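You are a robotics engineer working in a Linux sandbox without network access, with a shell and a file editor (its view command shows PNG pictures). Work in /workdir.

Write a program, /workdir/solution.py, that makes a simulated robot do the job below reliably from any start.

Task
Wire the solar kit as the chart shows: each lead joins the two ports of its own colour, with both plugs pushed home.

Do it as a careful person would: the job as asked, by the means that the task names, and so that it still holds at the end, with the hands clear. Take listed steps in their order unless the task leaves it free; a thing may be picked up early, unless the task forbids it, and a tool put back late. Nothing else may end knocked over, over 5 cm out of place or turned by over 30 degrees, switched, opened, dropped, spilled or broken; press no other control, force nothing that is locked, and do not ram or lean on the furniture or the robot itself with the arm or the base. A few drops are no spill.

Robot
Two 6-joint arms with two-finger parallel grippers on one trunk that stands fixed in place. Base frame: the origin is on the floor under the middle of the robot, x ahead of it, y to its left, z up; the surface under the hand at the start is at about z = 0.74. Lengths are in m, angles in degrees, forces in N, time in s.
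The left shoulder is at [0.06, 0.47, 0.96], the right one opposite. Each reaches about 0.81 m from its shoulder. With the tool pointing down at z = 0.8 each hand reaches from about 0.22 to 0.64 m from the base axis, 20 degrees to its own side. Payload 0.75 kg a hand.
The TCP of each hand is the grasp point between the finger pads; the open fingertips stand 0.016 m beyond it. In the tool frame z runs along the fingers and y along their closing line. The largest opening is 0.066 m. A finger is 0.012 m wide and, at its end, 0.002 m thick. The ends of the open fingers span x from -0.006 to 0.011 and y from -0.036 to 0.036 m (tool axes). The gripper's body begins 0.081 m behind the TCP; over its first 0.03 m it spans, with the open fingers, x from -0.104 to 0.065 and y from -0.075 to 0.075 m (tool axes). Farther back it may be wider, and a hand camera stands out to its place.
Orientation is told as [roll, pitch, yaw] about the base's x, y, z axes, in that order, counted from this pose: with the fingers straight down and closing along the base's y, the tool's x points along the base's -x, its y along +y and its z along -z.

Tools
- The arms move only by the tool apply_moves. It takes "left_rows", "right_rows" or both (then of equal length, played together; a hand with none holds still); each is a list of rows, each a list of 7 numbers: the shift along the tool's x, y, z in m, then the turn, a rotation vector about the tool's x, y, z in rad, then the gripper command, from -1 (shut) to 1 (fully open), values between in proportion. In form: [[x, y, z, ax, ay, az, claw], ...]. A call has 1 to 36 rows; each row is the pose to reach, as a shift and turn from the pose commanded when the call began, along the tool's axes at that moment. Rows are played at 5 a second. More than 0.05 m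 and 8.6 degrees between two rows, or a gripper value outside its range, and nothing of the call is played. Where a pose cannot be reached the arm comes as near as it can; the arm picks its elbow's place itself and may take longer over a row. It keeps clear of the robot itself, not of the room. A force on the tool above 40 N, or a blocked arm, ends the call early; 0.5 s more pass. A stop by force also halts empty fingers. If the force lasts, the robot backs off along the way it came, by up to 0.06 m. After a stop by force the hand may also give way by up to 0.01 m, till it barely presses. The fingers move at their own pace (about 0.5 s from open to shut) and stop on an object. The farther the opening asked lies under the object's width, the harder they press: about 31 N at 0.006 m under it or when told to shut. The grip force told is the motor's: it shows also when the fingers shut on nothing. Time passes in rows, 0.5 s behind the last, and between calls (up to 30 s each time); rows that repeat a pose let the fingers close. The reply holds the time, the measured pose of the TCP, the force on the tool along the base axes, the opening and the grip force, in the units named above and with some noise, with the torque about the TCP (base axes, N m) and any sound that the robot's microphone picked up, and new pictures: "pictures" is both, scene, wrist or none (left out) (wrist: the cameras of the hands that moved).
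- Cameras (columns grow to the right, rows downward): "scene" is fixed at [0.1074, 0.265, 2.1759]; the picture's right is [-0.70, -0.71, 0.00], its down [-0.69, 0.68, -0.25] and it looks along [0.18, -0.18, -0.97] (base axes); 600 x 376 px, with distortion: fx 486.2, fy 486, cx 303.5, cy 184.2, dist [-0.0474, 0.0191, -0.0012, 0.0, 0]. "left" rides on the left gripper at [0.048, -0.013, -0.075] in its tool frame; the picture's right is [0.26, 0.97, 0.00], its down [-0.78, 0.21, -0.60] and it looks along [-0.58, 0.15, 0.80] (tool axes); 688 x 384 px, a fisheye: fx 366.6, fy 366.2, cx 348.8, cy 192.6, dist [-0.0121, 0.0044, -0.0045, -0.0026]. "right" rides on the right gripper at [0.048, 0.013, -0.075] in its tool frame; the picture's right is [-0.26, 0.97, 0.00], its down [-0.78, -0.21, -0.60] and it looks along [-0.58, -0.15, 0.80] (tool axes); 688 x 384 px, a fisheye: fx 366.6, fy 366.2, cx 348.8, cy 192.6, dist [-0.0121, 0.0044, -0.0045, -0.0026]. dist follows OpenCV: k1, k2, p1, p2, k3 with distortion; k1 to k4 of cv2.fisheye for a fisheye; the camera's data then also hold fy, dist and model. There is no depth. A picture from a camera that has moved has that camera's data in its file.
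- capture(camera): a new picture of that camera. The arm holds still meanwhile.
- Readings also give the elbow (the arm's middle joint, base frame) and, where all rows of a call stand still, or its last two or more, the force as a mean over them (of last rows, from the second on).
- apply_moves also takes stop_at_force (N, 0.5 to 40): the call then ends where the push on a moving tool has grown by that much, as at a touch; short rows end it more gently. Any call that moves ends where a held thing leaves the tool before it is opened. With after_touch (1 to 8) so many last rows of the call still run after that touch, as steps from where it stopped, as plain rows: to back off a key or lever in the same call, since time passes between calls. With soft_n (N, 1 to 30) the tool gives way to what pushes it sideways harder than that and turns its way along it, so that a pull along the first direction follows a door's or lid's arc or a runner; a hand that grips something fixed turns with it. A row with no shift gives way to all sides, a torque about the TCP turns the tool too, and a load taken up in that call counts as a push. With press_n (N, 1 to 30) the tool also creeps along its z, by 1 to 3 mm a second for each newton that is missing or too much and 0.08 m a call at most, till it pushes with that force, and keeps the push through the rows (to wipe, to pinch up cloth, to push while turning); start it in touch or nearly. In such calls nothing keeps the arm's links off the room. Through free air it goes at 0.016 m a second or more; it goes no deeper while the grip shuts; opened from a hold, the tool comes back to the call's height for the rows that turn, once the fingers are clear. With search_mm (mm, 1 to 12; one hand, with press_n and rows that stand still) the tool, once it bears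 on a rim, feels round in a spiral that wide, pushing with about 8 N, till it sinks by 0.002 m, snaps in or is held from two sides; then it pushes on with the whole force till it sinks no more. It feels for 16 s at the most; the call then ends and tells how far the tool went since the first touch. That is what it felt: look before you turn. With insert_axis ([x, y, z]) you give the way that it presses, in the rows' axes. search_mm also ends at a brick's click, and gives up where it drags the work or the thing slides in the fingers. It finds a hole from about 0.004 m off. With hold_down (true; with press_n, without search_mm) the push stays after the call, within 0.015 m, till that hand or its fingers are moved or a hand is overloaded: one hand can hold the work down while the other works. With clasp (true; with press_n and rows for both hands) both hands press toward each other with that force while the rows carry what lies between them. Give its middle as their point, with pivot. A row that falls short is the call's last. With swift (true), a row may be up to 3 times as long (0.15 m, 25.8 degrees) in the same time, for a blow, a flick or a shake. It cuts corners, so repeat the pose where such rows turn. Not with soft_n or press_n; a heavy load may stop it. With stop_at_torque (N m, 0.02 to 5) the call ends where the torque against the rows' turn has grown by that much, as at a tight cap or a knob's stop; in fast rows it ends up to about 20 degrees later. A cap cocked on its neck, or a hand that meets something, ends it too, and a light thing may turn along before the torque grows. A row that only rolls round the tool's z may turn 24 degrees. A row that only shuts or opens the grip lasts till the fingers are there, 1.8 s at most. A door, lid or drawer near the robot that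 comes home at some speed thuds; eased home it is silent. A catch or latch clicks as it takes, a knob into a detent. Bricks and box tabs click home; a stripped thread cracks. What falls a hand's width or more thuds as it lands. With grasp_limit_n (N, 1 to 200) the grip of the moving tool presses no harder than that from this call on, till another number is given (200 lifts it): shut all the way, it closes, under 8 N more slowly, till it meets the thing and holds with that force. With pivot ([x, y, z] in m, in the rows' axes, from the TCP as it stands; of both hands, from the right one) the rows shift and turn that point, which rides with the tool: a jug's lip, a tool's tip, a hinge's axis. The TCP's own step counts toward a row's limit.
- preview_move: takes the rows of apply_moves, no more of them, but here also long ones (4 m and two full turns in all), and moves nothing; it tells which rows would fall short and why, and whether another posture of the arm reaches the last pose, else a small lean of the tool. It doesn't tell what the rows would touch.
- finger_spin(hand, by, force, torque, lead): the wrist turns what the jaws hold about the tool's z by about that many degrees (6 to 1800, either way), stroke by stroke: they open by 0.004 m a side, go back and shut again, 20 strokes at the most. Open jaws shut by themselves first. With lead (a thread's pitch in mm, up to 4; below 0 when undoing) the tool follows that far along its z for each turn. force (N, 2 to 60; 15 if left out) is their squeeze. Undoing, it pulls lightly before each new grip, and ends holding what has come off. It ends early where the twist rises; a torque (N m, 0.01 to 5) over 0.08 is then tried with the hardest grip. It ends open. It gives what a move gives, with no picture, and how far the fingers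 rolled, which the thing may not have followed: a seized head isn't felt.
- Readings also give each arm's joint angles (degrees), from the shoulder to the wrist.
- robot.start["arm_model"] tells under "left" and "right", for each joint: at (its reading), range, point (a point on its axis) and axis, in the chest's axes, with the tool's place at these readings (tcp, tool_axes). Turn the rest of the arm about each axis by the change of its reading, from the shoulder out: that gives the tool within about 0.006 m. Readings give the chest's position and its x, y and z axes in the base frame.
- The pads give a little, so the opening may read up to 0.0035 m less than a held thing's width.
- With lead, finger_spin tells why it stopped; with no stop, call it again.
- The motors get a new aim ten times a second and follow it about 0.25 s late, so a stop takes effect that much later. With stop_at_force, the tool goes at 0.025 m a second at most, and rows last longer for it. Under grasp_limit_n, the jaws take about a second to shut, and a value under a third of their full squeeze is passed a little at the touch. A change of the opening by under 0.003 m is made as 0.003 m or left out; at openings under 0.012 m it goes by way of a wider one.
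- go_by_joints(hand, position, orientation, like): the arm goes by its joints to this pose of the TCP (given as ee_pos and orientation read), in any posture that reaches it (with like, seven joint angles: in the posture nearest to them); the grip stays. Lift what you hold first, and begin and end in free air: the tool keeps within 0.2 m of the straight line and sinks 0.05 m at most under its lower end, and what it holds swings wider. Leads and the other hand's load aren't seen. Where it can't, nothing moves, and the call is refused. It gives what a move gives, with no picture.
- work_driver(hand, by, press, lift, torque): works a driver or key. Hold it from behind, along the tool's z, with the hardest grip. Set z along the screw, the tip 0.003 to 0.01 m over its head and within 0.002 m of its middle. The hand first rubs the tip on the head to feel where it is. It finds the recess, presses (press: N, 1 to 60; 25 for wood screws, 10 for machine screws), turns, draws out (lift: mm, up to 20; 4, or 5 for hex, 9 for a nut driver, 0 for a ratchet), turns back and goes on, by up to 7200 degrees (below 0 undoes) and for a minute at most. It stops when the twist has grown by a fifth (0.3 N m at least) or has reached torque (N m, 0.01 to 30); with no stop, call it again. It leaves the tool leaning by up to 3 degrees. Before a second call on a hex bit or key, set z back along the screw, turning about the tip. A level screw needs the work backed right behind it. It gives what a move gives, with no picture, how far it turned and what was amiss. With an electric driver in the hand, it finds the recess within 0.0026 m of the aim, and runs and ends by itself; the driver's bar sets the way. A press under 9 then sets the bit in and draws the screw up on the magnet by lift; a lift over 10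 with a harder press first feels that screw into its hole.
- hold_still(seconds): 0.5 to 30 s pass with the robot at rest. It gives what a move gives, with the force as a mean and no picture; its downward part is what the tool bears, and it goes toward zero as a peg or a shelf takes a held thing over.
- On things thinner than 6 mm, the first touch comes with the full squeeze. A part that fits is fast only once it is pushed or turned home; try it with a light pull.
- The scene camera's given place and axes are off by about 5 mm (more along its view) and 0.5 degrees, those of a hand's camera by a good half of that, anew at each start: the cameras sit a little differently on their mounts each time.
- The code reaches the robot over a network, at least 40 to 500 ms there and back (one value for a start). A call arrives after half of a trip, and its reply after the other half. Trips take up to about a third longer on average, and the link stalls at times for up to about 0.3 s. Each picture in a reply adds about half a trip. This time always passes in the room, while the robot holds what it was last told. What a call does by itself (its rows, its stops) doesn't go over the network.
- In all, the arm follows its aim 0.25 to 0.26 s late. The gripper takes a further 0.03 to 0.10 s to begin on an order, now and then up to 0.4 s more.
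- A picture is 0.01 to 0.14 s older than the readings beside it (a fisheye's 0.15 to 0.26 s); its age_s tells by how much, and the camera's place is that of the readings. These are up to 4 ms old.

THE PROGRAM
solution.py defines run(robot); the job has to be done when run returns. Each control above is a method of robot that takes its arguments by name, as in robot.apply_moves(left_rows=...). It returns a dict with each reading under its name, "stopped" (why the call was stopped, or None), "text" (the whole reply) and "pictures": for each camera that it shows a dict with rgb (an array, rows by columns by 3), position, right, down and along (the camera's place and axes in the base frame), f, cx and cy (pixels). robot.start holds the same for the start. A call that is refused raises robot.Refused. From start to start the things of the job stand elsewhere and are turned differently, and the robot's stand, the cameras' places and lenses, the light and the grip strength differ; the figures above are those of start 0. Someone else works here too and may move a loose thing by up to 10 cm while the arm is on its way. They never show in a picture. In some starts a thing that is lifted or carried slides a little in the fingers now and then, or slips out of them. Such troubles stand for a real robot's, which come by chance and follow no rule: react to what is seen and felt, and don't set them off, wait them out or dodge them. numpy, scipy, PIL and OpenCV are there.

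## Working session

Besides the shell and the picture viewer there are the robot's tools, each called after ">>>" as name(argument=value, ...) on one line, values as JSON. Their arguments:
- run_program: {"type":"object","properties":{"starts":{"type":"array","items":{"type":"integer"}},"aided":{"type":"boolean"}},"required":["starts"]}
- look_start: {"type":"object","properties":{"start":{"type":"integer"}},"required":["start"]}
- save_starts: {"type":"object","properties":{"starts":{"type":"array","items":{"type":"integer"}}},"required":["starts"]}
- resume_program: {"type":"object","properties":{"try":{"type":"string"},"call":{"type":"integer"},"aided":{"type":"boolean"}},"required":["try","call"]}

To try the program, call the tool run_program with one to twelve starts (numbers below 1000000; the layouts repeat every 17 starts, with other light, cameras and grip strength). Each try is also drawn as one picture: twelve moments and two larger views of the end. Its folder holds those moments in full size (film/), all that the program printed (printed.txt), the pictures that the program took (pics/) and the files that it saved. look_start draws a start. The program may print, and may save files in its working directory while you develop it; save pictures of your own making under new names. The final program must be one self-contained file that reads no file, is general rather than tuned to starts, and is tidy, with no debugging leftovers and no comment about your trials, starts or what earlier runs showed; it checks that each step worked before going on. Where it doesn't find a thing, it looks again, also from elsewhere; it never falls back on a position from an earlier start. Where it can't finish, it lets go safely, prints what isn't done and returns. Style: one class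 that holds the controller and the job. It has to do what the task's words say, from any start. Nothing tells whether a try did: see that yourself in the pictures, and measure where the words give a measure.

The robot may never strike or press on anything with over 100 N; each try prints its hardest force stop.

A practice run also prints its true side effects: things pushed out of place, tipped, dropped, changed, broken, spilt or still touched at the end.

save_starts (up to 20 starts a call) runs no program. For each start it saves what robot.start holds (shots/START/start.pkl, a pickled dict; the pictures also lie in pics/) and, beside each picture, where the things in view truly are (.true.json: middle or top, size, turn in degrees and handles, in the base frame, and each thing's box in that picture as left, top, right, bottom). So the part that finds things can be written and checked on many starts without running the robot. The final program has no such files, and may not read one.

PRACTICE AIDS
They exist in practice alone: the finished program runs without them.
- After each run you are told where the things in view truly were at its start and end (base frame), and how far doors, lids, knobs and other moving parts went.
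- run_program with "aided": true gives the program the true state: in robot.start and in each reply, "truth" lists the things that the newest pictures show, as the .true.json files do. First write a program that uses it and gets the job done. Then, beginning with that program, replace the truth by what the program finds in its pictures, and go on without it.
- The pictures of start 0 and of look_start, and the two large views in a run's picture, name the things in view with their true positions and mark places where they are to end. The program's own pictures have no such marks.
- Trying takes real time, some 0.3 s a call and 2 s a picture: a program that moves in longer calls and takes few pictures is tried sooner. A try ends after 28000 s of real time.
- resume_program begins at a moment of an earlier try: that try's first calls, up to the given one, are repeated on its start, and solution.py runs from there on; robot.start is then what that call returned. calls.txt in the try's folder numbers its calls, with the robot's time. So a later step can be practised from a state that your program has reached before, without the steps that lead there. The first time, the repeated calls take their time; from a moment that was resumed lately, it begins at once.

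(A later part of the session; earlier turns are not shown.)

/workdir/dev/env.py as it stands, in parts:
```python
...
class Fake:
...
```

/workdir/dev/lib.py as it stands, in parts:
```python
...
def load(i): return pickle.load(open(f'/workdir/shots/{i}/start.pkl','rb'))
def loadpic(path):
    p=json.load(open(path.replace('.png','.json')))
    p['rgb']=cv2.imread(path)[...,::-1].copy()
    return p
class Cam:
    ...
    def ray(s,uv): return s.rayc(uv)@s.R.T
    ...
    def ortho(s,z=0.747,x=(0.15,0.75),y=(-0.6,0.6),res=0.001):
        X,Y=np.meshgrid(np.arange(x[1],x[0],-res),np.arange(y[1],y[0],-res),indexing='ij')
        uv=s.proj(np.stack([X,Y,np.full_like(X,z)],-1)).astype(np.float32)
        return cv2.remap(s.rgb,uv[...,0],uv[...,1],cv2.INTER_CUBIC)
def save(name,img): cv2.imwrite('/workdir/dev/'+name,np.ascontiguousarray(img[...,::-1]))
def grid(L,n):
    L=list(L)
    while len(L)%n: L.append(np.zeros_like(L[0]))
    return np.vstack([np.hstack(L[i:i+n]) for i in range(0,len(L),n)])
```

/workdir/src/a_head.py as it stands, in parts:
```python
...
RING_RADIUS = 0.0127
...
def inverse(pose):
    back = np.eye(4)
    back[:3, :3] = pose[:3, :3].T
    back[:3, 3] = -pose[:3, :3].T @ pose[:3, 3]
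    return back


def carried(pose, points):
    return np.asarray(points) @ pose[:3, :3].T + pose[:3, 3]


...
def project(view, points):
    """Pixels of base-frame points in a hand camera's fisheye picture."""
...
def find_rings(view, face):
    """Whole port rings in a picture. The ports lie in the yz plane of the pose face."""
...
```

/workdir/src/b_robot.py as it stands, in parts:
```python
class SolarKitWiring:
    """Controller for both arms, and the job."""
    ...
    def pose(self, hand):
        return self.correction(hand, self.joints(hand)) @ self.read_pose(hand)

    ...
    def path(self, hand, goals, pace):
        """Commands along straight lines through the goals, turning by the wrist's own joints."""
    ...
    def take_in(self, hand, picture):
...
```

>>> resume_program(try="007_start3", call=83, aided=true)

```text
start 3: the program ran to its end; ended at 303 s after 99 calls; force stops 0; side effects: none; picture: runs/010_start3/film.png
truly, at the start (base frame, m): yellow lead middle [0.313, 0.209, 0.744]; yellow plug middle [0.406, 0.295, 0.747], turned -60.0 degrees; yellow plug middle [0.437, 0.245, 0.747], turned -65.0 degrees; red lead middle [0.364, -0.097, 0.744]; red plug middle [0.485, -0.073, 0.747], turned -94.0 degrees; red plug middle [0.492, -0.128, 0.747], turned -91.0 degrees; white lead middle [0.351, -0.022, 0.744]; white plug middle [0.461, 0.045, 0.747], turned -71.0 degrees; white plug middle [0.479, -0.012, 0.747], turned -72.0 degrees; orange lead middle [0.345, -0.382, 0.744]; orange plug middle [0.473, -0.388, 0.747], turned -107.0 degrees; orange plug middle [0.455, -0.445, 0.747], turned -107.0 degrees; green lead middle [0.311, 0.336, 0.743]; green plug middle [0.417, 0.407, 0.747], turned -70.0 degrees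; green plug middle [0.438, 0.351, 0.747], turned -70.0 degrees; blue lead middle [0.35, -0.31, 0.744]
truly, at the end (base frame, m): yellow lead middle [0.313, 0.209, 0.744]; yellow plug middle [0.406, 0.295, 0.747], turned -60.0 degrees; yellow plug middle [0.437, 0.245, 0.747], turned -65.0 degrees; red lead middle [0.386, -0.051, 0.746]; red plug middle [0.512, -0.066, 0.747], turned -113.0 degrees; red plug middle [0.492, -0.127, 0.747], turned -104.0 degrees; white lead middle [0.375, 0.019, 0.751]; white plug middle [0.466, 0.053, 0.747], turned -81.0 degrees; white plug middle [0.52, 0.036, 0.782], turned -90.0 degrees; orange lead middle [0.345, -0.382, 0.744]; orange plug middle [0.473, -0.388, 0.747], turned -107.0 degrees; orange plug middle [0.455, -0.445, 0.747], turned -107.0 degrees; green lead middle [0.311, 0.336, 0.743]; green plug middle [0.417, 0.407, 0.747], turned -70.0 degrees; green plug middle [0.438, 0.351, 0.747], turned -70.0 degrees; blue lead middle [0.35, -0.31, 0.744]
  0.14 -0.18 -0.47  0.25  0.19] F [-10.2, 11.8, 3.3] [-0.16, -0.07, -0.27] 12.9 
 78 F 3        tip [-0.78 -0.58 -4.1 ] [-0.3  0.3  0.1] dq [-1.25 -0.15 -0.02 -1.08 -0.07  0.24] F [-5.4, 0.9, 2.0] [0.11, 0.17, 0.26] 12.9 
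 79 F 6        tip [-0.79 -0.72 -4.11] [-0.4  0.3  0.2] dq [-2.33 -0.34 -0.1  -1.44 -0.16  0.2 ] F [-10.8, 5.5, 3.3] [0.03, 0.26, 0.14] 12.9 
 80 F 6        tip [-0.79 -0.77 -4.11] [-0.4  0.3  0.2] dq [-2.31 -0.69 -0.17 -1.12  0.21 -0.25] F [-6.5, -1.2, -0.8] [-0.15, 0.2, 0.0] 12.9 
 81 F 6        tip [-0.77 -0.71 -4.06] [-0.4  0.2  0.2] dq [-2.36 -0.74 -0.11 -0.97  0.08 -0.38] F [-6.8, -1.0, -0.9] [-0.12, 0.15, 0.02] 12.9 
0.7898238897323608 [-2.92 -0.55 13.1 ]
 86 x -8       tip [-7.59 -1.01 -0.71] [-0.1  0.1 -0.1] dq [-0.05  0.15 -0.11 -0.4   0.13  0.26] F [-8.5, 11.3, 3.9] [-0.13, -0.08, -0.2] 12.9 
 87 x -3       tip [-3.52  0.13 -0.17] [-0.1  0.2 -0.1] dq [-0.04  0.34 -0.39 -0.51  0.17  0.3 ] F [-7.5, 12.1, 2.7] [0.0, -0.09, -0.09] 12.9 
 88 F 0        tip [-0.97 -2.33 -0.17] [-0.2  0.1 -0.3] dq [-0.21  0.26 -0.23 -0.62  0.3   0.37] F [-9.6, 11.8, 3.8] [-0.14, -0.08, -0.24] 12.9 
 89 F 4        tip [-0.32 -1.99 -0.16] [-0.3  0.1  0.3] dq [-1.64 -0.13 -0.06 -1.19 -0.1   0.18] F [-5.5, 0.9, 2.5] [0.12, 0.14, 0.27] 12.9 
 90 F 10       tip [ 1.84 -0.52  0.21] [-0.1  0.   0.3] dq [-3.58 -0.47 -0.28 -1.74 -0.17  0.62] F [-16.2, 10.5, 1.1] [0.24, 0.04, -0.01] 12.9 
 91 F 15       tip [ 3.04 -0.6   0.39] [-0.6  0.1  0.4] dq [-5.35 -0.44 -1.05 -2.18  0.2   0.16] F [-16.0, 2.0, -0.5] [0.09, 0.41, 0.25] 12.9 
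 92 F 20       tip [ 5.47 -1.24  0.7 ] [-0.4  0.   0.2] dq [-7.09 -0.89 -0.92 -2.73  0.09  0.68] F [-26.7, 11.7, -1.4] [-0.04, 0.27, -0.33] 12.9 
 93 F 24       tip [8.36 0.25 1.09] [-0.5 -0.1  0.2] dq [0. 0. 0. 0. 0. 0.] F [-4.3, 5.6, 1.4] [-0.17, -0.17, -0.31] 12.9 ['heard: snap', 'stopped in row 4 (left hand): the arm was blocked; the commanded pose is now the measured one']
[{'name': 'white plug', 'centre': [0.466, 0.053, 0.747], 'size': [0.014, 0.014, 0.05], 'yaw': -81.0, 'tilt': 90, 'foot_top_z': [0.74, 0.754]}, {'name': 'white plug', 'centre': [0.52, 0.036, 0.782], 'size': [0.014, 0.014, 0.05], 'yaw': -90.0, 'tilt': 90, 'foot_top_z': [0.775, 0.79]}]
 95 F 0        tip [8.38 0.16 1.03] [-0.3  0.1  0.2] dq [-0.    0.47 -0.43 -0.52  0.21  0.01] F [-12.5, 15.1, 4.2] [-0.17, -0.15, -0.16] 12.9 
 96 open       tip [ 9.6  -0.39  2.5 ] [-0.  -0.3 -0. ] dq [-0.03  0.37 -0.14 -0.12  0.02  0.18] F [-6.6, 10.0, 4.2] [-0.02, 0.11, 0.09] 25.8
```

```bash
cd /workdir && cut -c1-175 $(ls -d runs/* | tail -1)/printed.txt; ls $(ls -d runs/* | tail -1)/pics
```

```text
start keys ['taken', 'truth', 'pictures'] True
0.8139534592628479 [-3.52 -1.25 13.72]
0.8222222328186035 [-3.27 -1.   13.47]
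--- 2 0
  5 x -8       tip [-9.45  0.93 -1.25] [ 0.1  0.2 -0.4] dq [-0.17  0.   -0.02 -0.41 -0.3   0.26] F [-8.7, 9.2, 4.2] [0.27, -0.09, 0.18] 12.9 
  6 x -3       tip [-3.03  0.7  -0.29] [-0.1  0.2 -0.3] dq [-0.09 -0.05  0.2  -0.65 -0.18  0.56] F [-8.7, 12.2, 4.1] [-0.18, -0.11, -0.27] 12.9 
  7 F 0        tip [-0.47 -0.54  0.2 ] [-0.2  0.1 -0.3] dq [-0.17 -0.09  0.38 -0.83 -0.12  0.68] F [-9.5, 12.5, 4.3] [-0.15, -0.09, -0.22] 12.9 
  8 F 3        tip [ 0.83 -0.71  0.49] [-0.7 -0.  -0. ] dq [-1.16 -0.31  0.3  -0.88  0.06  0.12] F [-1.1, -2.3, 1.4] [0.15, 0.13, 0.31] 12.9 
  9 F 6        tip [ 1.76 -0.55  0.72] [-0.3 -0.1 -0.5] dq [-2.24 -0.32 -0.11 -1.12  0.14  0.67] F [-13.6, 11.0, 1.7] [-0.2, -0.03, -0.39] 12.9 
 10 F 6        tip [ 1.9  -0.43  0.75] [-0.3  0.1 -0.1] dq [-2.2  -0.07 -0.5  -1.26 -0.03  0.39] F [-16.7, 13.9, 1.9] [-0.21, -0.02, -0.35] 12.9 
 11 F 6        tip [ 2.   -0.43  0.66] [-0.3  0.1 -0.1] dq [-2.2  -0.08 -0.5  -1.25 -0.03  0.37] F [-16.4, 14.2, 2.6] [-0.15, -0.03, -0.33] 12.9 
--- -2 0
 15 x -8       tip [-6.96 -2.29 -0.34] [-0.2  0.2  0.2] dq [-0.04 -0.02  0.2  -0.41 -0.11  0.23] F [-8.8, 12.7, 3.5] [-0.18, -0.16, -0.28] 12.9 
 16 x -3       tip [-4.05 -2.97  0.4 ] [-0.3  0.1 -0. ] dq [-0.19  0.21 -0.17 -0.25  0.07 -0.14] F [-9.4, 12.2, 3.4] [-0.2, -0.09, -0.27] 12.9 
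 17 F 0        tip [-0.82 -2.38 -0.89] [-0.2  0.1  0.2] dq [-0.19  0.07 -0.07 -0.34 -0.   -0.23] F [-9.2, 12.1, 4.2] [-0.06, -0.09, -0.2] 12.9 
 18 F 3        tip [-0.62 -2.38 -1.13] [-0.2  0.2  0.2] dq [-1.22 -0.13 -0.14 -0.86 -0.03  0.03] F [-5.6, 2.7, 2.7] [0.11, 0.21, 0.28] 12.9 
 19 F 6        tip [-0.27 -2.29 -0.68] [-0.3  0.1  0.4] dq [-2.31 -0.31 -0.19 -1.1  -0.2  -0.16] F [-8.9, 1.9, 2.7] [-0.14, 0.2, 0.09] 12.9 
 20 F 6        tip [-0.18 -2.27 -1.1 ] [-0.1 -0.1  0.2] dq [-2.51 -0.65  0.23 -0.75 -0.36 -0.26] F [-0.9, -10.6, 1.6] [0.12, 0.09, 0.27] 12.9 
 21 F 6        tip [-0.28 -2.32 -1.  ] [-0.1 -0.1  0.1] dq [-2.51 -0.58  0.11 -0.71 -0.27 -0.25] F [-1.3, -10.2, 0.6] [0.15, 0.13, 0.29] 12.9 
--- 0 2
 25 x -8       tip [-8.04 -0.61  0.9 ] [ 0.1 -0.  -0.1] dq [-0.15  0.01  0.1  -0.32 -0.18  0.33] F [-8.9, 11.5, 4.2] [0.07, -0.09, -0.04] 12.9 
 26 x -3       tip [-3.05 -0.97  2.03] [ 0.  -0.  -0.1] dq [-0.17  0.03  0.17 -0.33 -0.16  0.41] F [-9.4, 11.8, 4.5] [-0.07, -0.1, -0.15] 12.9 
 27 F 0        tip [-0.68 -0.54  1.97] [ 0.1 -0.1 -0.1] dq [-0.25  0.07  0.05 -0.21 -0.24  0.26] F [-9.2, 11.5, 3.7] [-0.03, -0.11, -0.15] 12.9 
 28 F 3        tip [ 0.33 -0.27  1.73] [ 0.   0.1 -0.1] dq [-1.14 -0.11  0.02 -0.91 -0.11  0.78] F [-7.0, 4.1, 1.8] [0.29, -0.04, 0.12] 12.9 
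 29 F 6        tip [ 0.53 -0.33  1.73] [-0.2  0.1  0.1] dq [-2.26 -0.18 -0.32 -1.17 -0.07  0.41] F [-10.6, 4.3, 1.5] [0.26, -0.08, 0.04] 12.9 
 30 F 6        tip [ 0.61 -0.28  1.58] [-0.3  0.2  0.2] dq [-2.26  0.03 -0.26 -1.5  -0.26  0.65] F [-15.7, 12.4, 4.1] [0.02, -0.03, -0.07] 12.9 
 31 F 6        tip [ 0.71 -0.38  1.59] [-0.3  0.2  0.2] dq [-2.26  0.01 -0.23 -1.52 -0.28  0.66] F [-14.0, 10.8, 4.1] [0.08, -0.03, -0.17] 12.9 
--- 0 -2
 35 x -8       tip [-8.36 -1.62 -2.28] [ 0.1  0.2 -0.1] dq [-0.21  0.04  0.28 -0.59 -0.69  0.49] F [-7.9, 11.1, 5.0] [0.07, -0.08, 0.0] 12.9 
 36 x -3       tip [-2.97 -0.72 -3.07] [0.  0.1 0.1] dq [-0.2  -0.1   0.36 -0.49 -0.68  0.29] F [-8.5, 10.5, 5.1] [0.3, -0.09, 0.16] 12.9 
 37 F 0        tip [-0.81 -1.61 -2.79] [-0.1  0.  -0.1] dq [-0.3  -0.08  0.3  -0.47 -0.54  0.16] F [-10.1, 12.3, 4.2] [0.16, -0.1, 0.06] 12.9 
 38 F 3        tip [-0.83 -2.   -3.02] [-0.3  0.1 -0. ] dq [-1.36 -0.28  0.23 -0.99 -0.52  0.26] F [-6.3, 2.8, 3.2] [0.04, 0.16, 0.22] 12.9 
 39 F 6        tip [-0.73 -2.1  -3.12] [-0.1  0.1 -0.1] dq [-2.44 -0.5   0.19 -1.35 -0.63  0.54] F [-7.7, 0.3, 3.1] [0.31, -0.09, 0.18] 12.9 
 40 F 6        tip [-0.75 -2.05 -3.07] [-0.4  0.2  0.1] dq [-2.41 -0.7   0.23 -1.37 -0.49  0.18] F [-6.5, 0.5, -0.8] [-0.23, 0.21, 0.02] 12.9 
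 41 F 6        tip [-0.75 -2.05 -3.07] [-0.4  0.2  0.1] dq [-2.41 -0.7   0.23 -1.37 -0.49  0.18] F [-7.8, -0.2, 1.0] [-0.15, 0.18, 0.02] 12.9 
--- 3.5 0
 45 x -8       tip [-8.9   1.96 -0.03] [-0.2  0.1 -0.4] dq [-0.08  0.46 -0.59 -0.41  0.22  0.28] F [-7.9, 11.0, 4.3] [-0.06, -0.09, -0.1] 12.9 
 46 x -3       tip [-3.63  2.21  0.36] [-0.1 -0.1 -0.1] dq [-0.18  0.41 -0.51 -0.18  0.09 -0.04] F [-9.3, 10.9, 4.0] [-0.18, -0.09, -0.26] 12.9 
 47 F 0        tip [-0.65  1.39 -0.55] [-0.1 -0.1 -0.1] dq [-0.29  0.16 -0.22 -0.13  0.01 -0.07] F [-9.0, 12.0, 4.7] [-0.11, -0.12, -0.23] 12.9 
 48 F 3        tip [-0.15  1.81 -0.72] [-0.1  0.1 -0.1] dq [-1.24  0.01 -0.3  -0.81  0.02  0.4 ] F [-5.1, 2.6, 1.8] [0.3, -0.09, 0.11] 12.9 
 49 F 6        tip [0.86 1.03 0.84] [-0.6 -0.   0.4] dq [-2.32 -0.16 -0.15 -1.23 -0.16 -0.06] F [-3.6, -3.8, 0.8] [0.11, 0.28, 0.26] 12.9 
 50 F 6        tip [ 2.32 -0.21  0.47] [-0.4 -0.2  0.3] dq [-2.19  0.1  -0.88 -0.53  0.23 -0.53] F [-17.4, 14.4, 3.5] [-0.15, -0.06, -0.3] 12.9 
 51 F 6        tip [ 2.65 -0.26  0.34] [-0.4 -0.2  0.3] dq [-2.3   0.15 -0.95 -0.63  0.07 -0.54] F [-18.3, 15.3, 4.2] [-0.14, -0.04, -0.25] 12.9 
--- -3.5 0
 55 x -8       tip [-8.84 -1.81 -0.06] [0.1 0.2 0.1] dq [-0.09  0.46 -0.55 -0.18  0.04  0.05] F [-8.8, 9.9, 4.1] [0.28, -0.08, 0.14] 12.9 
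 56 x -3       tip [-4.38 -4.34 -0.36] [-0.1  0.2 -0.1] dq [-0.18  0.4  -0.42 -0.46  0.16  0.16] F [-8.4, 12.9, 3.1] [-0.16, -0.13, -0.22] 12.9 
 57 F 0        tip [-0.99 -4.35 -0.07] [-0.1  0.2 -0.1] dq [-0.18  0.41 -0.37 -0.59  0.17  0.26] F [-9.5, 13.0, 4.2] [-0.17, -0.14, -0.31] 12.9 
 58 F 3        tip [-0.69 -4.3  -0.18] [-0.1  0.2  0. ] dq [-1.24  0.18 -0.39 -0.96  0.06  0.33] F [-8.2, 7.1, 3.7] [-0.14, 0.21, 0.03] 12.9 
 59 F 6        tip [-0.66 -4.52 -0.22] [-0.4  0.3  0.3] dq [-2.32 -0.03 -0.38 -1.52 -0.07  0.25] F [-9.5, 0.3, 2.2] [0.1, 0.28, 0.32] 12.9 
 60 F 6        tip [-0.78 -4.89 -1.18] [-0.2 -0.1 -0. ] dq [-2.63 -0.64  0.43 -1.13 -0.24  0.28] F [-1.2, -9.4, 1.0] [0.1, 0.13, 0.27] 12.9 
 61 F 6        tip [-0.78 -4.94 -1.17] [-0.2 -0.1 -0.1] dq [-2.61 -0.6   0.35 -1.11 -0.13  0.33] F [-1.4, -7.2, 0.4] [0.16, 0.18, 0.23] 12.9 
--- 0 3.5
 65 x -8       tip [-7.51 -0.32  2.35] [-0.  -0.1  0.2] dq [-0.25  0.05 -0.06  0.   -0.21 -0.35] F [-8.9, 10.3, 4.4] [-0.04, -0.06, -0.14] 12.9 
 66 x -3       tip [-2.82  1.74  1.95] [0.1 0.3 0.2] dq [-0.09  0.13 -0.18 -0.52 -0.28  0.13] F [-8.9, 8.8, 3.7] [0.3, -0.05, 0.16] 12.9 
 67 F 0        tip [-0.9  -2.49  3.28] [-0.2  0.3 -0.1] dq [-0.28  0.01  0.28 -0.94 -0.23  0.45] F [-9.9, 12.2, 3.1] [-0.16, -0.14, -0.23] 12.9 
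 68 F 3        tip [-0.8  -2.7   3.19] [-0.2  0.3 -0.1] dq [-1.36 -0.19  0.19 -1.29 -0.27  0.56] F [-8.1, 6.0, 3.7] [-0.22, 0.13, -0.02] 12.9 
 69 F 6        tip [-0.78 -2.87  3.13] [-0.7  0.2  0.4] dq [-2.47 -0.38  0.05 -1.45 -0.28 -0.19] F [-5.6, -3.5, 2.8] [0.11, 0.28, 0.29] 12.9 
 70 F 6        tip [-0.7  -2.97  3.26] [-0.9  0.1  0.5] dq [-2.47  0.06 -0.1  -1.53 -0.35 -0.19] F [-10.7, 1.4, 5.1] [0.1, 0.27, 0.28] 12.9 
 71 F 6        tip [-0.7  -2.95  3.2 ] [-0.7  0.   0.4] dq [-2.51  0.01 -0.08 -1.37 -0.42 -0.19] F [-10.9, 2.7, 6.1] [0.08, 0.25, 0.32] 12.9 
--- 0 -3.5
 75 x -8       tip [-8.06 -1.53 -4.43] [-0.4 -0.1  0. ] dq [-0.22 -0.17  0.37 -0.27 -0.21 -0.05] F [-0.4, 0.2, 2.2] [0.14, 0.09, 0.3] 12.9 
 76 x -3       tip [-3.67  0.24 -4.34] [-0.1  0.2 -0.2] dq [-0.13  0.08 -0.08 -0.43  0.07  0.18] F [-9.6, 11.0, 3.6] [-0.08, -0.1, -0.19] 12.9 
 77 F 0        tip [-0.81 -0.41 -4.06] [-0.2  0.2 -0.2] dq [-0.15  0.14 -0.18 -0.47  0.25  0.19] F [-10.2, 11.8, 3.3] [-0.16, -0.07, -0.27] 12.9 
 78 F 3        tip [-0.78 -0.58 -4.1 ] [-0.3  0.3  0.1] dq [-1.25 -0.15 -0.02 -1.08 -0.07  0.24] F [-5.4, 0.9, 2.0] [0.11, 0.17, 0.26] 12.9 
 79 F 6        tip [-0.79 -0.72 -4.11] [-0.4  0.3  0.2] dq [-2.33 -0.34 -0.1  -1.44 -0.16  0.2 ] F [-10.8, 5.5, 3.3] [0.03, 0.26, 0.14] 12.9 
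 80 F 6        tip [-0.79 -0.77 -4.11] [-0.4  0.3  0.2] dq [-2.31 -0.69 -0.17 -1.12  0.21 -0.25] F [-6.5, -1.2, -0.8] [-0.15, 0.2, 0.0] 12.9 
 81 F 6        tip [-0.77 -0.71 -4.06] [-0.4  0.2  0.2] dq [-2.36 -0.74 -0.11 -0.97  0.08 -0.38] F [-6.8, -1.0, -0.9] [-0.12, 0.15, 0.02] 12.9 
0.7898238897323608 [-2.92 -0.55 13.1 ]
 86 x -8       tip [-7.59 -1.01 -0.71] [-0.1  0.1 -0.1] dq [-0.05  0.15 -0.11 -0.4   0.13  0.26] F [-8.5, 11.3, 3.9] [-0.13, -0.08, -0.2] 12.9 
 87 x -3       tip [-3.52  0.13 -0.17] [-0.1  0.2 -0.1] dq [-0.04  0.34 -0.39 -0.51  0.17  0.3 ] F [-7.5, 12.1, 2.7] [0.0, -0.09, -0.09] 12.9 
 88 F 0        tip [-0.97 -2.33 -0.17] [-0.2  0.1 -0.3] dq [-0.21  0.26 -0.23 -0.62  0.3   0.37] F [-9.6, 11.8, 3.8] [-0.14, -0.08, -0.24] 12.9 
 89 F 4        tip [-0.32 -1.99 -0.16] [-0.3  0.1  0.3] dq [-1.64 -0.13 -0.06 -1.19 -0.1   0.18] F [-5.5, 0.9, 2.5] [0.12, 0.14, 0.27] 12.9 
 90 F 10       tip [ 1.84 -0.52  0.21] [-0.1  0.   0.3] dq [-3.58 -0.47 -0.28 -1.74 -0.17  0.62] F [-16.2, 10.5, 1.1] [0.24, 0.04, -0.01] 12.9 
 91 F 15       tip [ 3.04 -0.6   0.39] [-0.6  0.1  0.4] dq [-5.35 -0.44 -1.05 -2.18  0.2   0.16] F [-16.0, 2.0, -0.5] [0.09, 0.41, 0.25] 12.9 
 92 F 20       tip [ 5.47 -1.24  0.7 ] [-0.4  0.   0.2] dq [-7.09 -0.89 -0.92 -2.73  0.09  0.68] F [-26.7, 11.7, -1.4] [-0.04, 0.27, -0.33] 12.9 
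 93 F 24       tip [8.36 0.25 1.09] [-0.5 -0.1  0.2] dq [0. 0. 0. 0. 0. 0.] F [-4.3, 5.6, 1.4] [-0.17, -0.17, -0.31] 12.9 ['heard: snap', 'stopped in row 4 (left hand): the ar
[{'name': 'white plug', 'centre': [0.466, 0.053, 0.747], 'size': [0.014, 0.014, 0.05], 'yaw': -81.0, 'tilt': 90, 'foot_top_z': [0.74, 0.754]}, {'name': 'white plug', 'centre':
 95 F 0        tip [8.38 0.16 1.03] [-0.3  0.1  0.2] dq [-0.    0.47 -0.43 -0.52  0.21  0.01] F [-12.5, 15.1, 4.2] [-0.17, -0.15, -0.16] 12.9 
 96 open       tip [ 9.6  -0.39  2.5 ] [-0.  -0.3 -0. ] dq [-0.03  0.37 -0.14 -0.12  0.02  0.18] F [-6.6, 10.0, 4.2] [-0.02, 0.11, 0.09] 25.8 
107_left.json
107_left.png
108_left.json
108_left.png
109_left.json
109_left.png
200_left.json
200_left.png
212_left.json
212_left.png
215_left.json
215_left.png
218_left.json
218_left.png
```

```bash
cd /workdir && cat > dev/t.py <<'E'
exec(open('dev/env.py').read())
st=pickle.load(open('dev/state.pkl','rb')); w=SolarKitWiring(Fake(3)); w.face=st['face']; w.errors=st['errors']; w.ports=[Record(**p) for p in st['ports']]; w.note_rings=lambda v:False
L=pickle.load(open('runs/009_start3/log.pkl','rb')); caps=[c[2] for c in L['calls'] if c[0]=='capture']
ims=[]
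for n,rep in zip((108,109,152,158,162,169),caps):
    if n in (108,158): continue
    w.reading={**w.reading,**rep}
    v=w.take_in('left',loadpic(f'runs/009_start3/pics/{n}_left.png')); k=1.4
    im=cv2.resize(v.rgb.astype(np.uint8),None,fx=k,fy=k,interpolation=cv2.INTER_CUBIC); im=np.clip(im*1.5,0,255).astype(np.uint8)
    a=np.linspace(0,2*np.pi,24,endpoint=False)
    for p in w.ports:
        for uv in project(v,carried(w.face,np.c_[0*a,p.along+RING_RADIUS*np.cos(a),RING_RADIUS*np.sin(a)])):
            cv2.circle(im,tuple(np.round(((uv+0.5)*k-0.5)*4).astype(int)),3,(0,255,255),-1,cv2.LINE_AA,2)
    ims.append(im[::-1,::-1])
save('o.png',grid(ims,2))
E
python dev/t.py
```

```text
(no output)
```

View /workdir/dev/o.png

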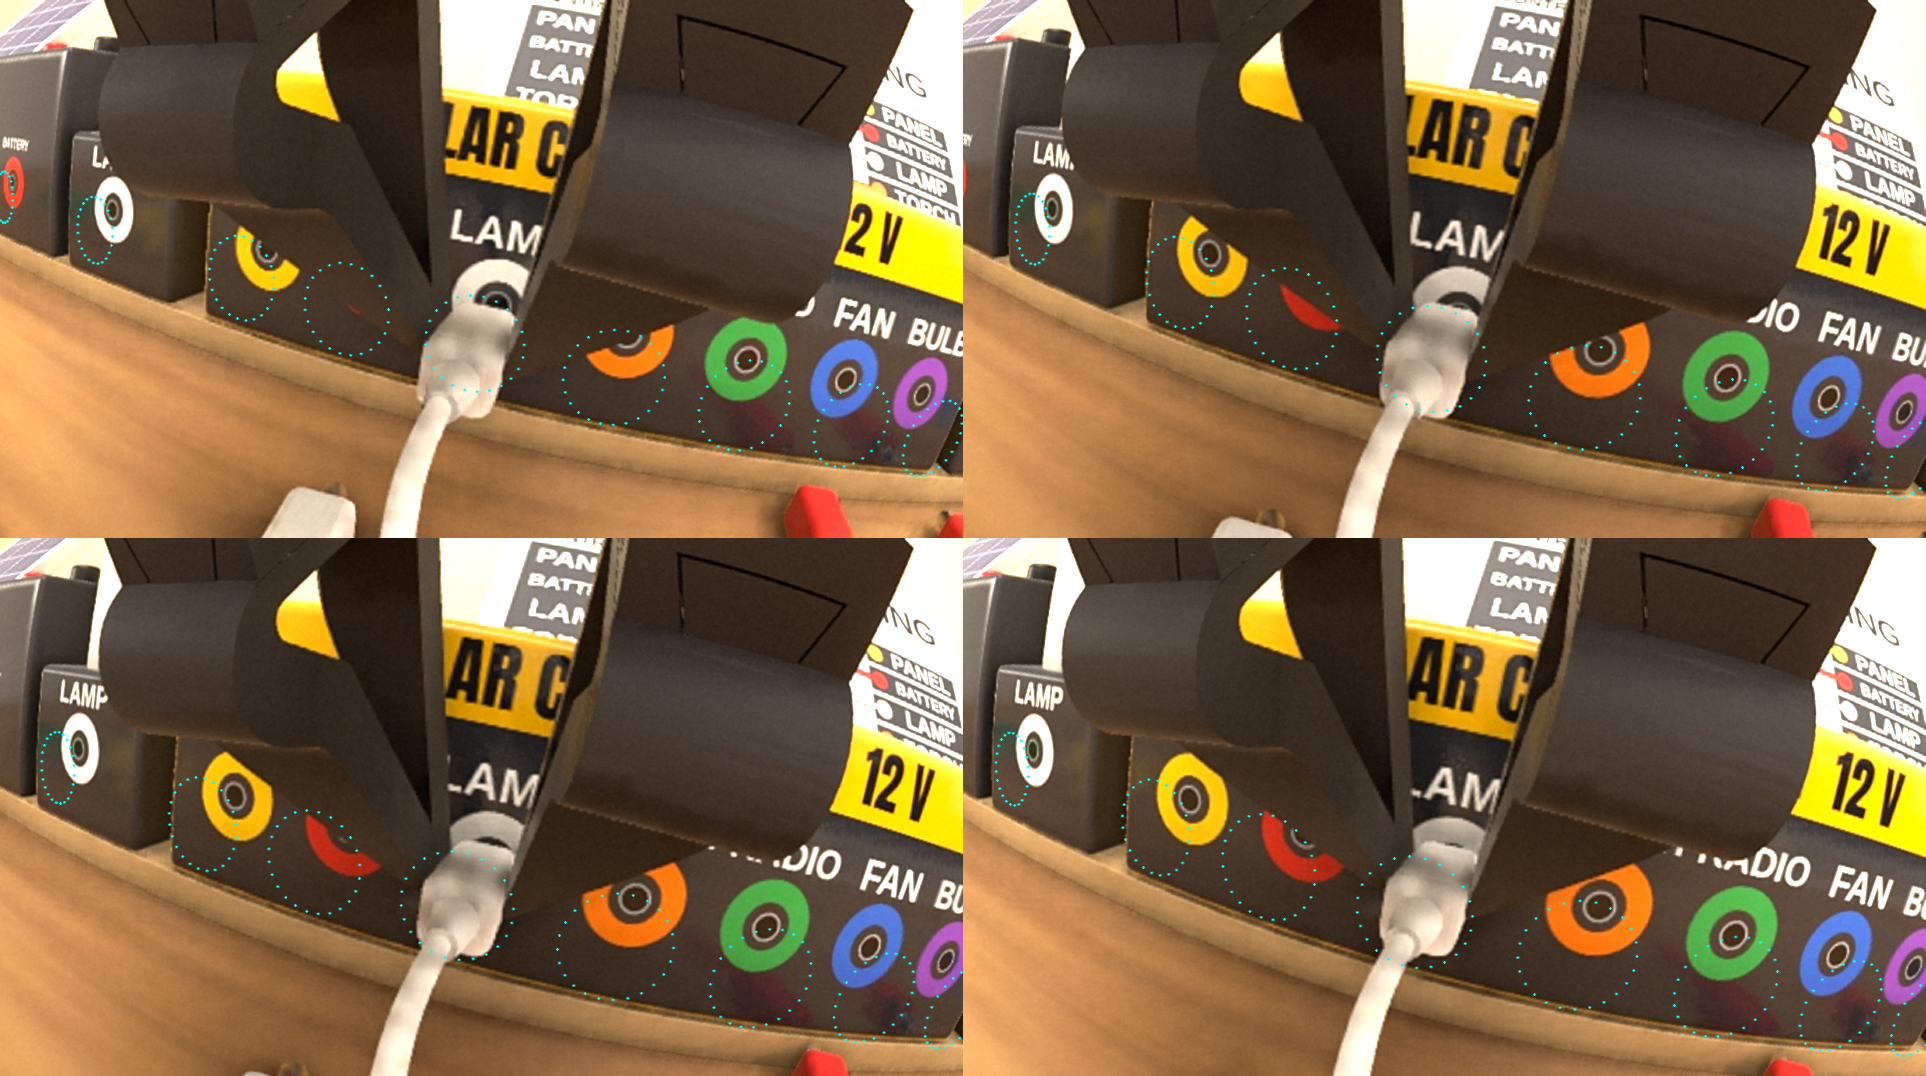

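```bash
cd /workdir && cat > dev/t.py <<'E'
exec(open('dev/env.py').read())
st=pickle.load(open('dev/state.pkl','rb')); w=SolarKitWiring(Fake(3)); w.face=st['face']; w.errors=st['errors']; w.ports=[Record(**p) for p in st['ports']]; w.note_rings=lambda v:False
L=pickle.load(open('runs/009_start3/log.pkl','rb')); caps=[]; r=dict(w.reading)
for c in L['calls']:
    r={**r,**c[2]}
    if c[0]=='capture': caps.append(r)
print(L['calls'][0][2].keys())
for n,rep in zip((108,109,152,158,162,169),caps):
    if n<150: continue
    w.reading=rep
    v=w.take_in('left',loadpic(f'runs/009_start3/pics/{n}_left.png'))
    out=[]
    for ring in find_rings(v,w.face):
        p=min(w.ports,key=lambda p:abs(p.along-carried(inverse(w.face),ring.place)[1]))
        eye=carried(inverse(w.face),v.pose[:3,3]); d=ring.ray@w.face[:3,:3]; hit=eye-d*eye[0]/d[0]
        out.append((p.colour,(1000*(hit[1:]-(p.along,0))).round(1),round(1000*carried(inverse(w.face),ring.place)[0],1)))
    print(n,out)
E
python dev/t.py
```

```text
dict_keys(['stopped', 'text', 'taken', 'truth'])
152 [('white', array([ 0.3, -0. ]), np.float64(0.5)), ('red', array([-168.5,   -0. ]), np.float64(235.8)), ('green', array([0. , 0.1]), np.float64(0.5)), ('blue', array([-0. ,  0.2]), np.float64(0.9))]
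158 [('white', array([-0.,  0.]), np.float64(0.5)), ('green', array([-0.1,  0.2]), np.float64(0.8)), ('blue', array([-0. ,  0.2]), np.float64(1.0)), ('green', array([207.3,  19.3]), np.float64(282.7))]
162 [('white', array([-0.5, -0.3]), np.float64(0.6)), ('red', array([-169.1,   -0.2]), np.float64(227.1)), ('green', array([-0.3,  0.1]), np.float64(0.9)), ('blue', array([-0.2,  0.2]), np.float64(1.1)), ('green', array([207.1,  19.2]), np.float64(279.4))]
169 [('white', array([-0.7, -0.3]), np.float64(0.4)), ('green', array([-0.8, -0. ]), np.float64(0.7)), ('blue', array([-0.8,  0. ]), np.float64(0.9)), ('green', array([206.6,  19.1]), np.float64(270.1))]
```

```bash
cd /workdir && cat > dev/t.py <<'E'
exec(open('dev/env.py').read())
fs=sorted(glob.glob('runs/007_start3/pics/*scene.png'),key=lambda f:int(os.path.basename(f).split('_')[0]))
print(len(fs))
ims=[]
for f in fs[::max(1,len(fs)//9)][:9]:
    im=Cam(loadpic(f)).ortho(x=(0.17,0.62),y=(-0.55,0.55),res=0.0018); im=np.ascontiguousarray(im); cv2.putText(im,os.path.basename(f),(4,14),0,0.5,(255,255,255)); ims.append(im)
save('o.png',grid(ims,3))
E
python dev/t.py; grep -n "PICK\|LAY\|INSERT" runs/007*/printed.txt | cut -c1-90 | head -70
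```

```text
19
12: 37    66 PICK right whi(480,-16,18)1.00 lean 42 twist 0 worth 17.7
18: 44    85 INSERT right white 31 roll 20 worth 7.7
39: 68   128 PICK left whi(464,40,167)0.75 lean -34 twist 0 worth 5.8
43: 72   137 PICK left whi(512,40,12)1.00 lean 42 twist 0 worth 20.6
49: 78   149 INSERT left white 30 roll 0 worth 12.0
70:108   205 PICK left whi(507,39,14)1.00 lean 42 twist 0 worth 19.3
76:114   217 INSERT left white 30 roll 0 worth 12.0
91:132   245 PICK left whi(509,31,10)1.00 lean 42 twist 0 worth 19.2
97:138   258 INSERT left white 30 roll 0 worth 12.0
116:156   289 PICK left gre(443,347,17)1.00 lean 42 twist 0 worth 10.0
122:162   303 LAY left [400. -80.] -20
127:174   331 PICK left gre(384,293,73)1.00 lean 42 twist 0 worth 17.5
133:181   349 INSERT left green -41 roll -30 worth 7.5
157:213   405 PICK right gre(509,-50,-22)1.00 lean 42 twist 9 worth 18.4
163:219   418 INSERT right green -42 roll 0 worth 12.0
188:254   481 PICK right gre(510,-31,156)0.59 lean -34 twist 9 worth -4.3
194:260   494 PICK right gre(509,-30,156)0.59 lean -34 twist 9 worth -4.1
200:266   507 PICK right gre(512,-31,156)0.60 lean -34 twist 9 worth -4.3
206:272   520 PICK right gre(510,-30,155)0.58 lean -34 twist 9 worth -4.4
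212:278   534 PICK right red(508,-86,-15)1.00 lean 46 twist 0 worth 9.4
218:284   547 LAY right [445.  90.] 20
223:298   578 PICK right red(491,-133,-9)1.00 lean 42 twist 0 worth 12.9
229:304   590 INSERT right red 66 roll 30 worth 2.9
250:335   648 PICK left red(514,62,26)1.00 lean 42 twist -9 worth 18.0
256:341   661 INSERT left red 66 roll 0 worth 12.0
267:359   698 PICK left red(487,47,26)1.00 lean 42 twist -9 worth 18.4
273:365   711 INSERT left red 66 roll 0 worth 12.0
293:393   761 PICK left red(512,59,18)1.00 lean 42 twist 0 worth 20.8
299:399   774 INSERT left red 66 roll 0 worth 12.0
319:427   825 PICK left red(513,52,17)1.00 lean 42 twist 0 worth 19.9
325:433   838 INSERT left red 66 roll 0 worth 12.0
346:462   890 PICK left red(512,58,18)1.00 lean 42 twist 0 worth 20.7
352:468   904 INSERT left red 66 roll 0 worth 12.0
376:500   960 PICK left red(511,63,19)1.00 lean 42 twist 0 worth 20.9
382:506   974 INSERT left red 66 roll 0 worth 12.0
398:525  1006 PICK left pur(396,107,-23)1.00 lean 42 twist 0 worth 10.0
404:531  1021 LAY left [430. -50.] -20
409:545  1053 PICK right pur(392,70,12)1.00 lean 42 twist 0 worth 22.0
415:552  1072 INSERT right purple -114 roll 0 worth 12.0
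426:571  1114 PICK right pur(476,-102,-19)1.00 lean 42 twist 0 worth 22.0
432:577  1127 INSERT right purple -114 roll 0 worth 12.0
550:812  1674 PICK left yel(420,165,65)1.00 lean 42 twist 0 worth 22.0
556:818  1689 INSERT left yellow 103 roll 0 worth 12.0
577:848  1750 PICK left yel(514,96,23)1.00 lean 42 twist 0 worth 22.0
583:854  1764 INSERT left yellow 103 roll 0 worth 12.0
606:887  1832 PICK left yel(504,98,-164)0.89 lean -42 twist 0 worth 7.0
612:893  1847 LAY left [355.  70.] 20
617:906  1879 PICK left yel(400,114,-42)1.00 lean 42 twist 0 worth 18.8
```

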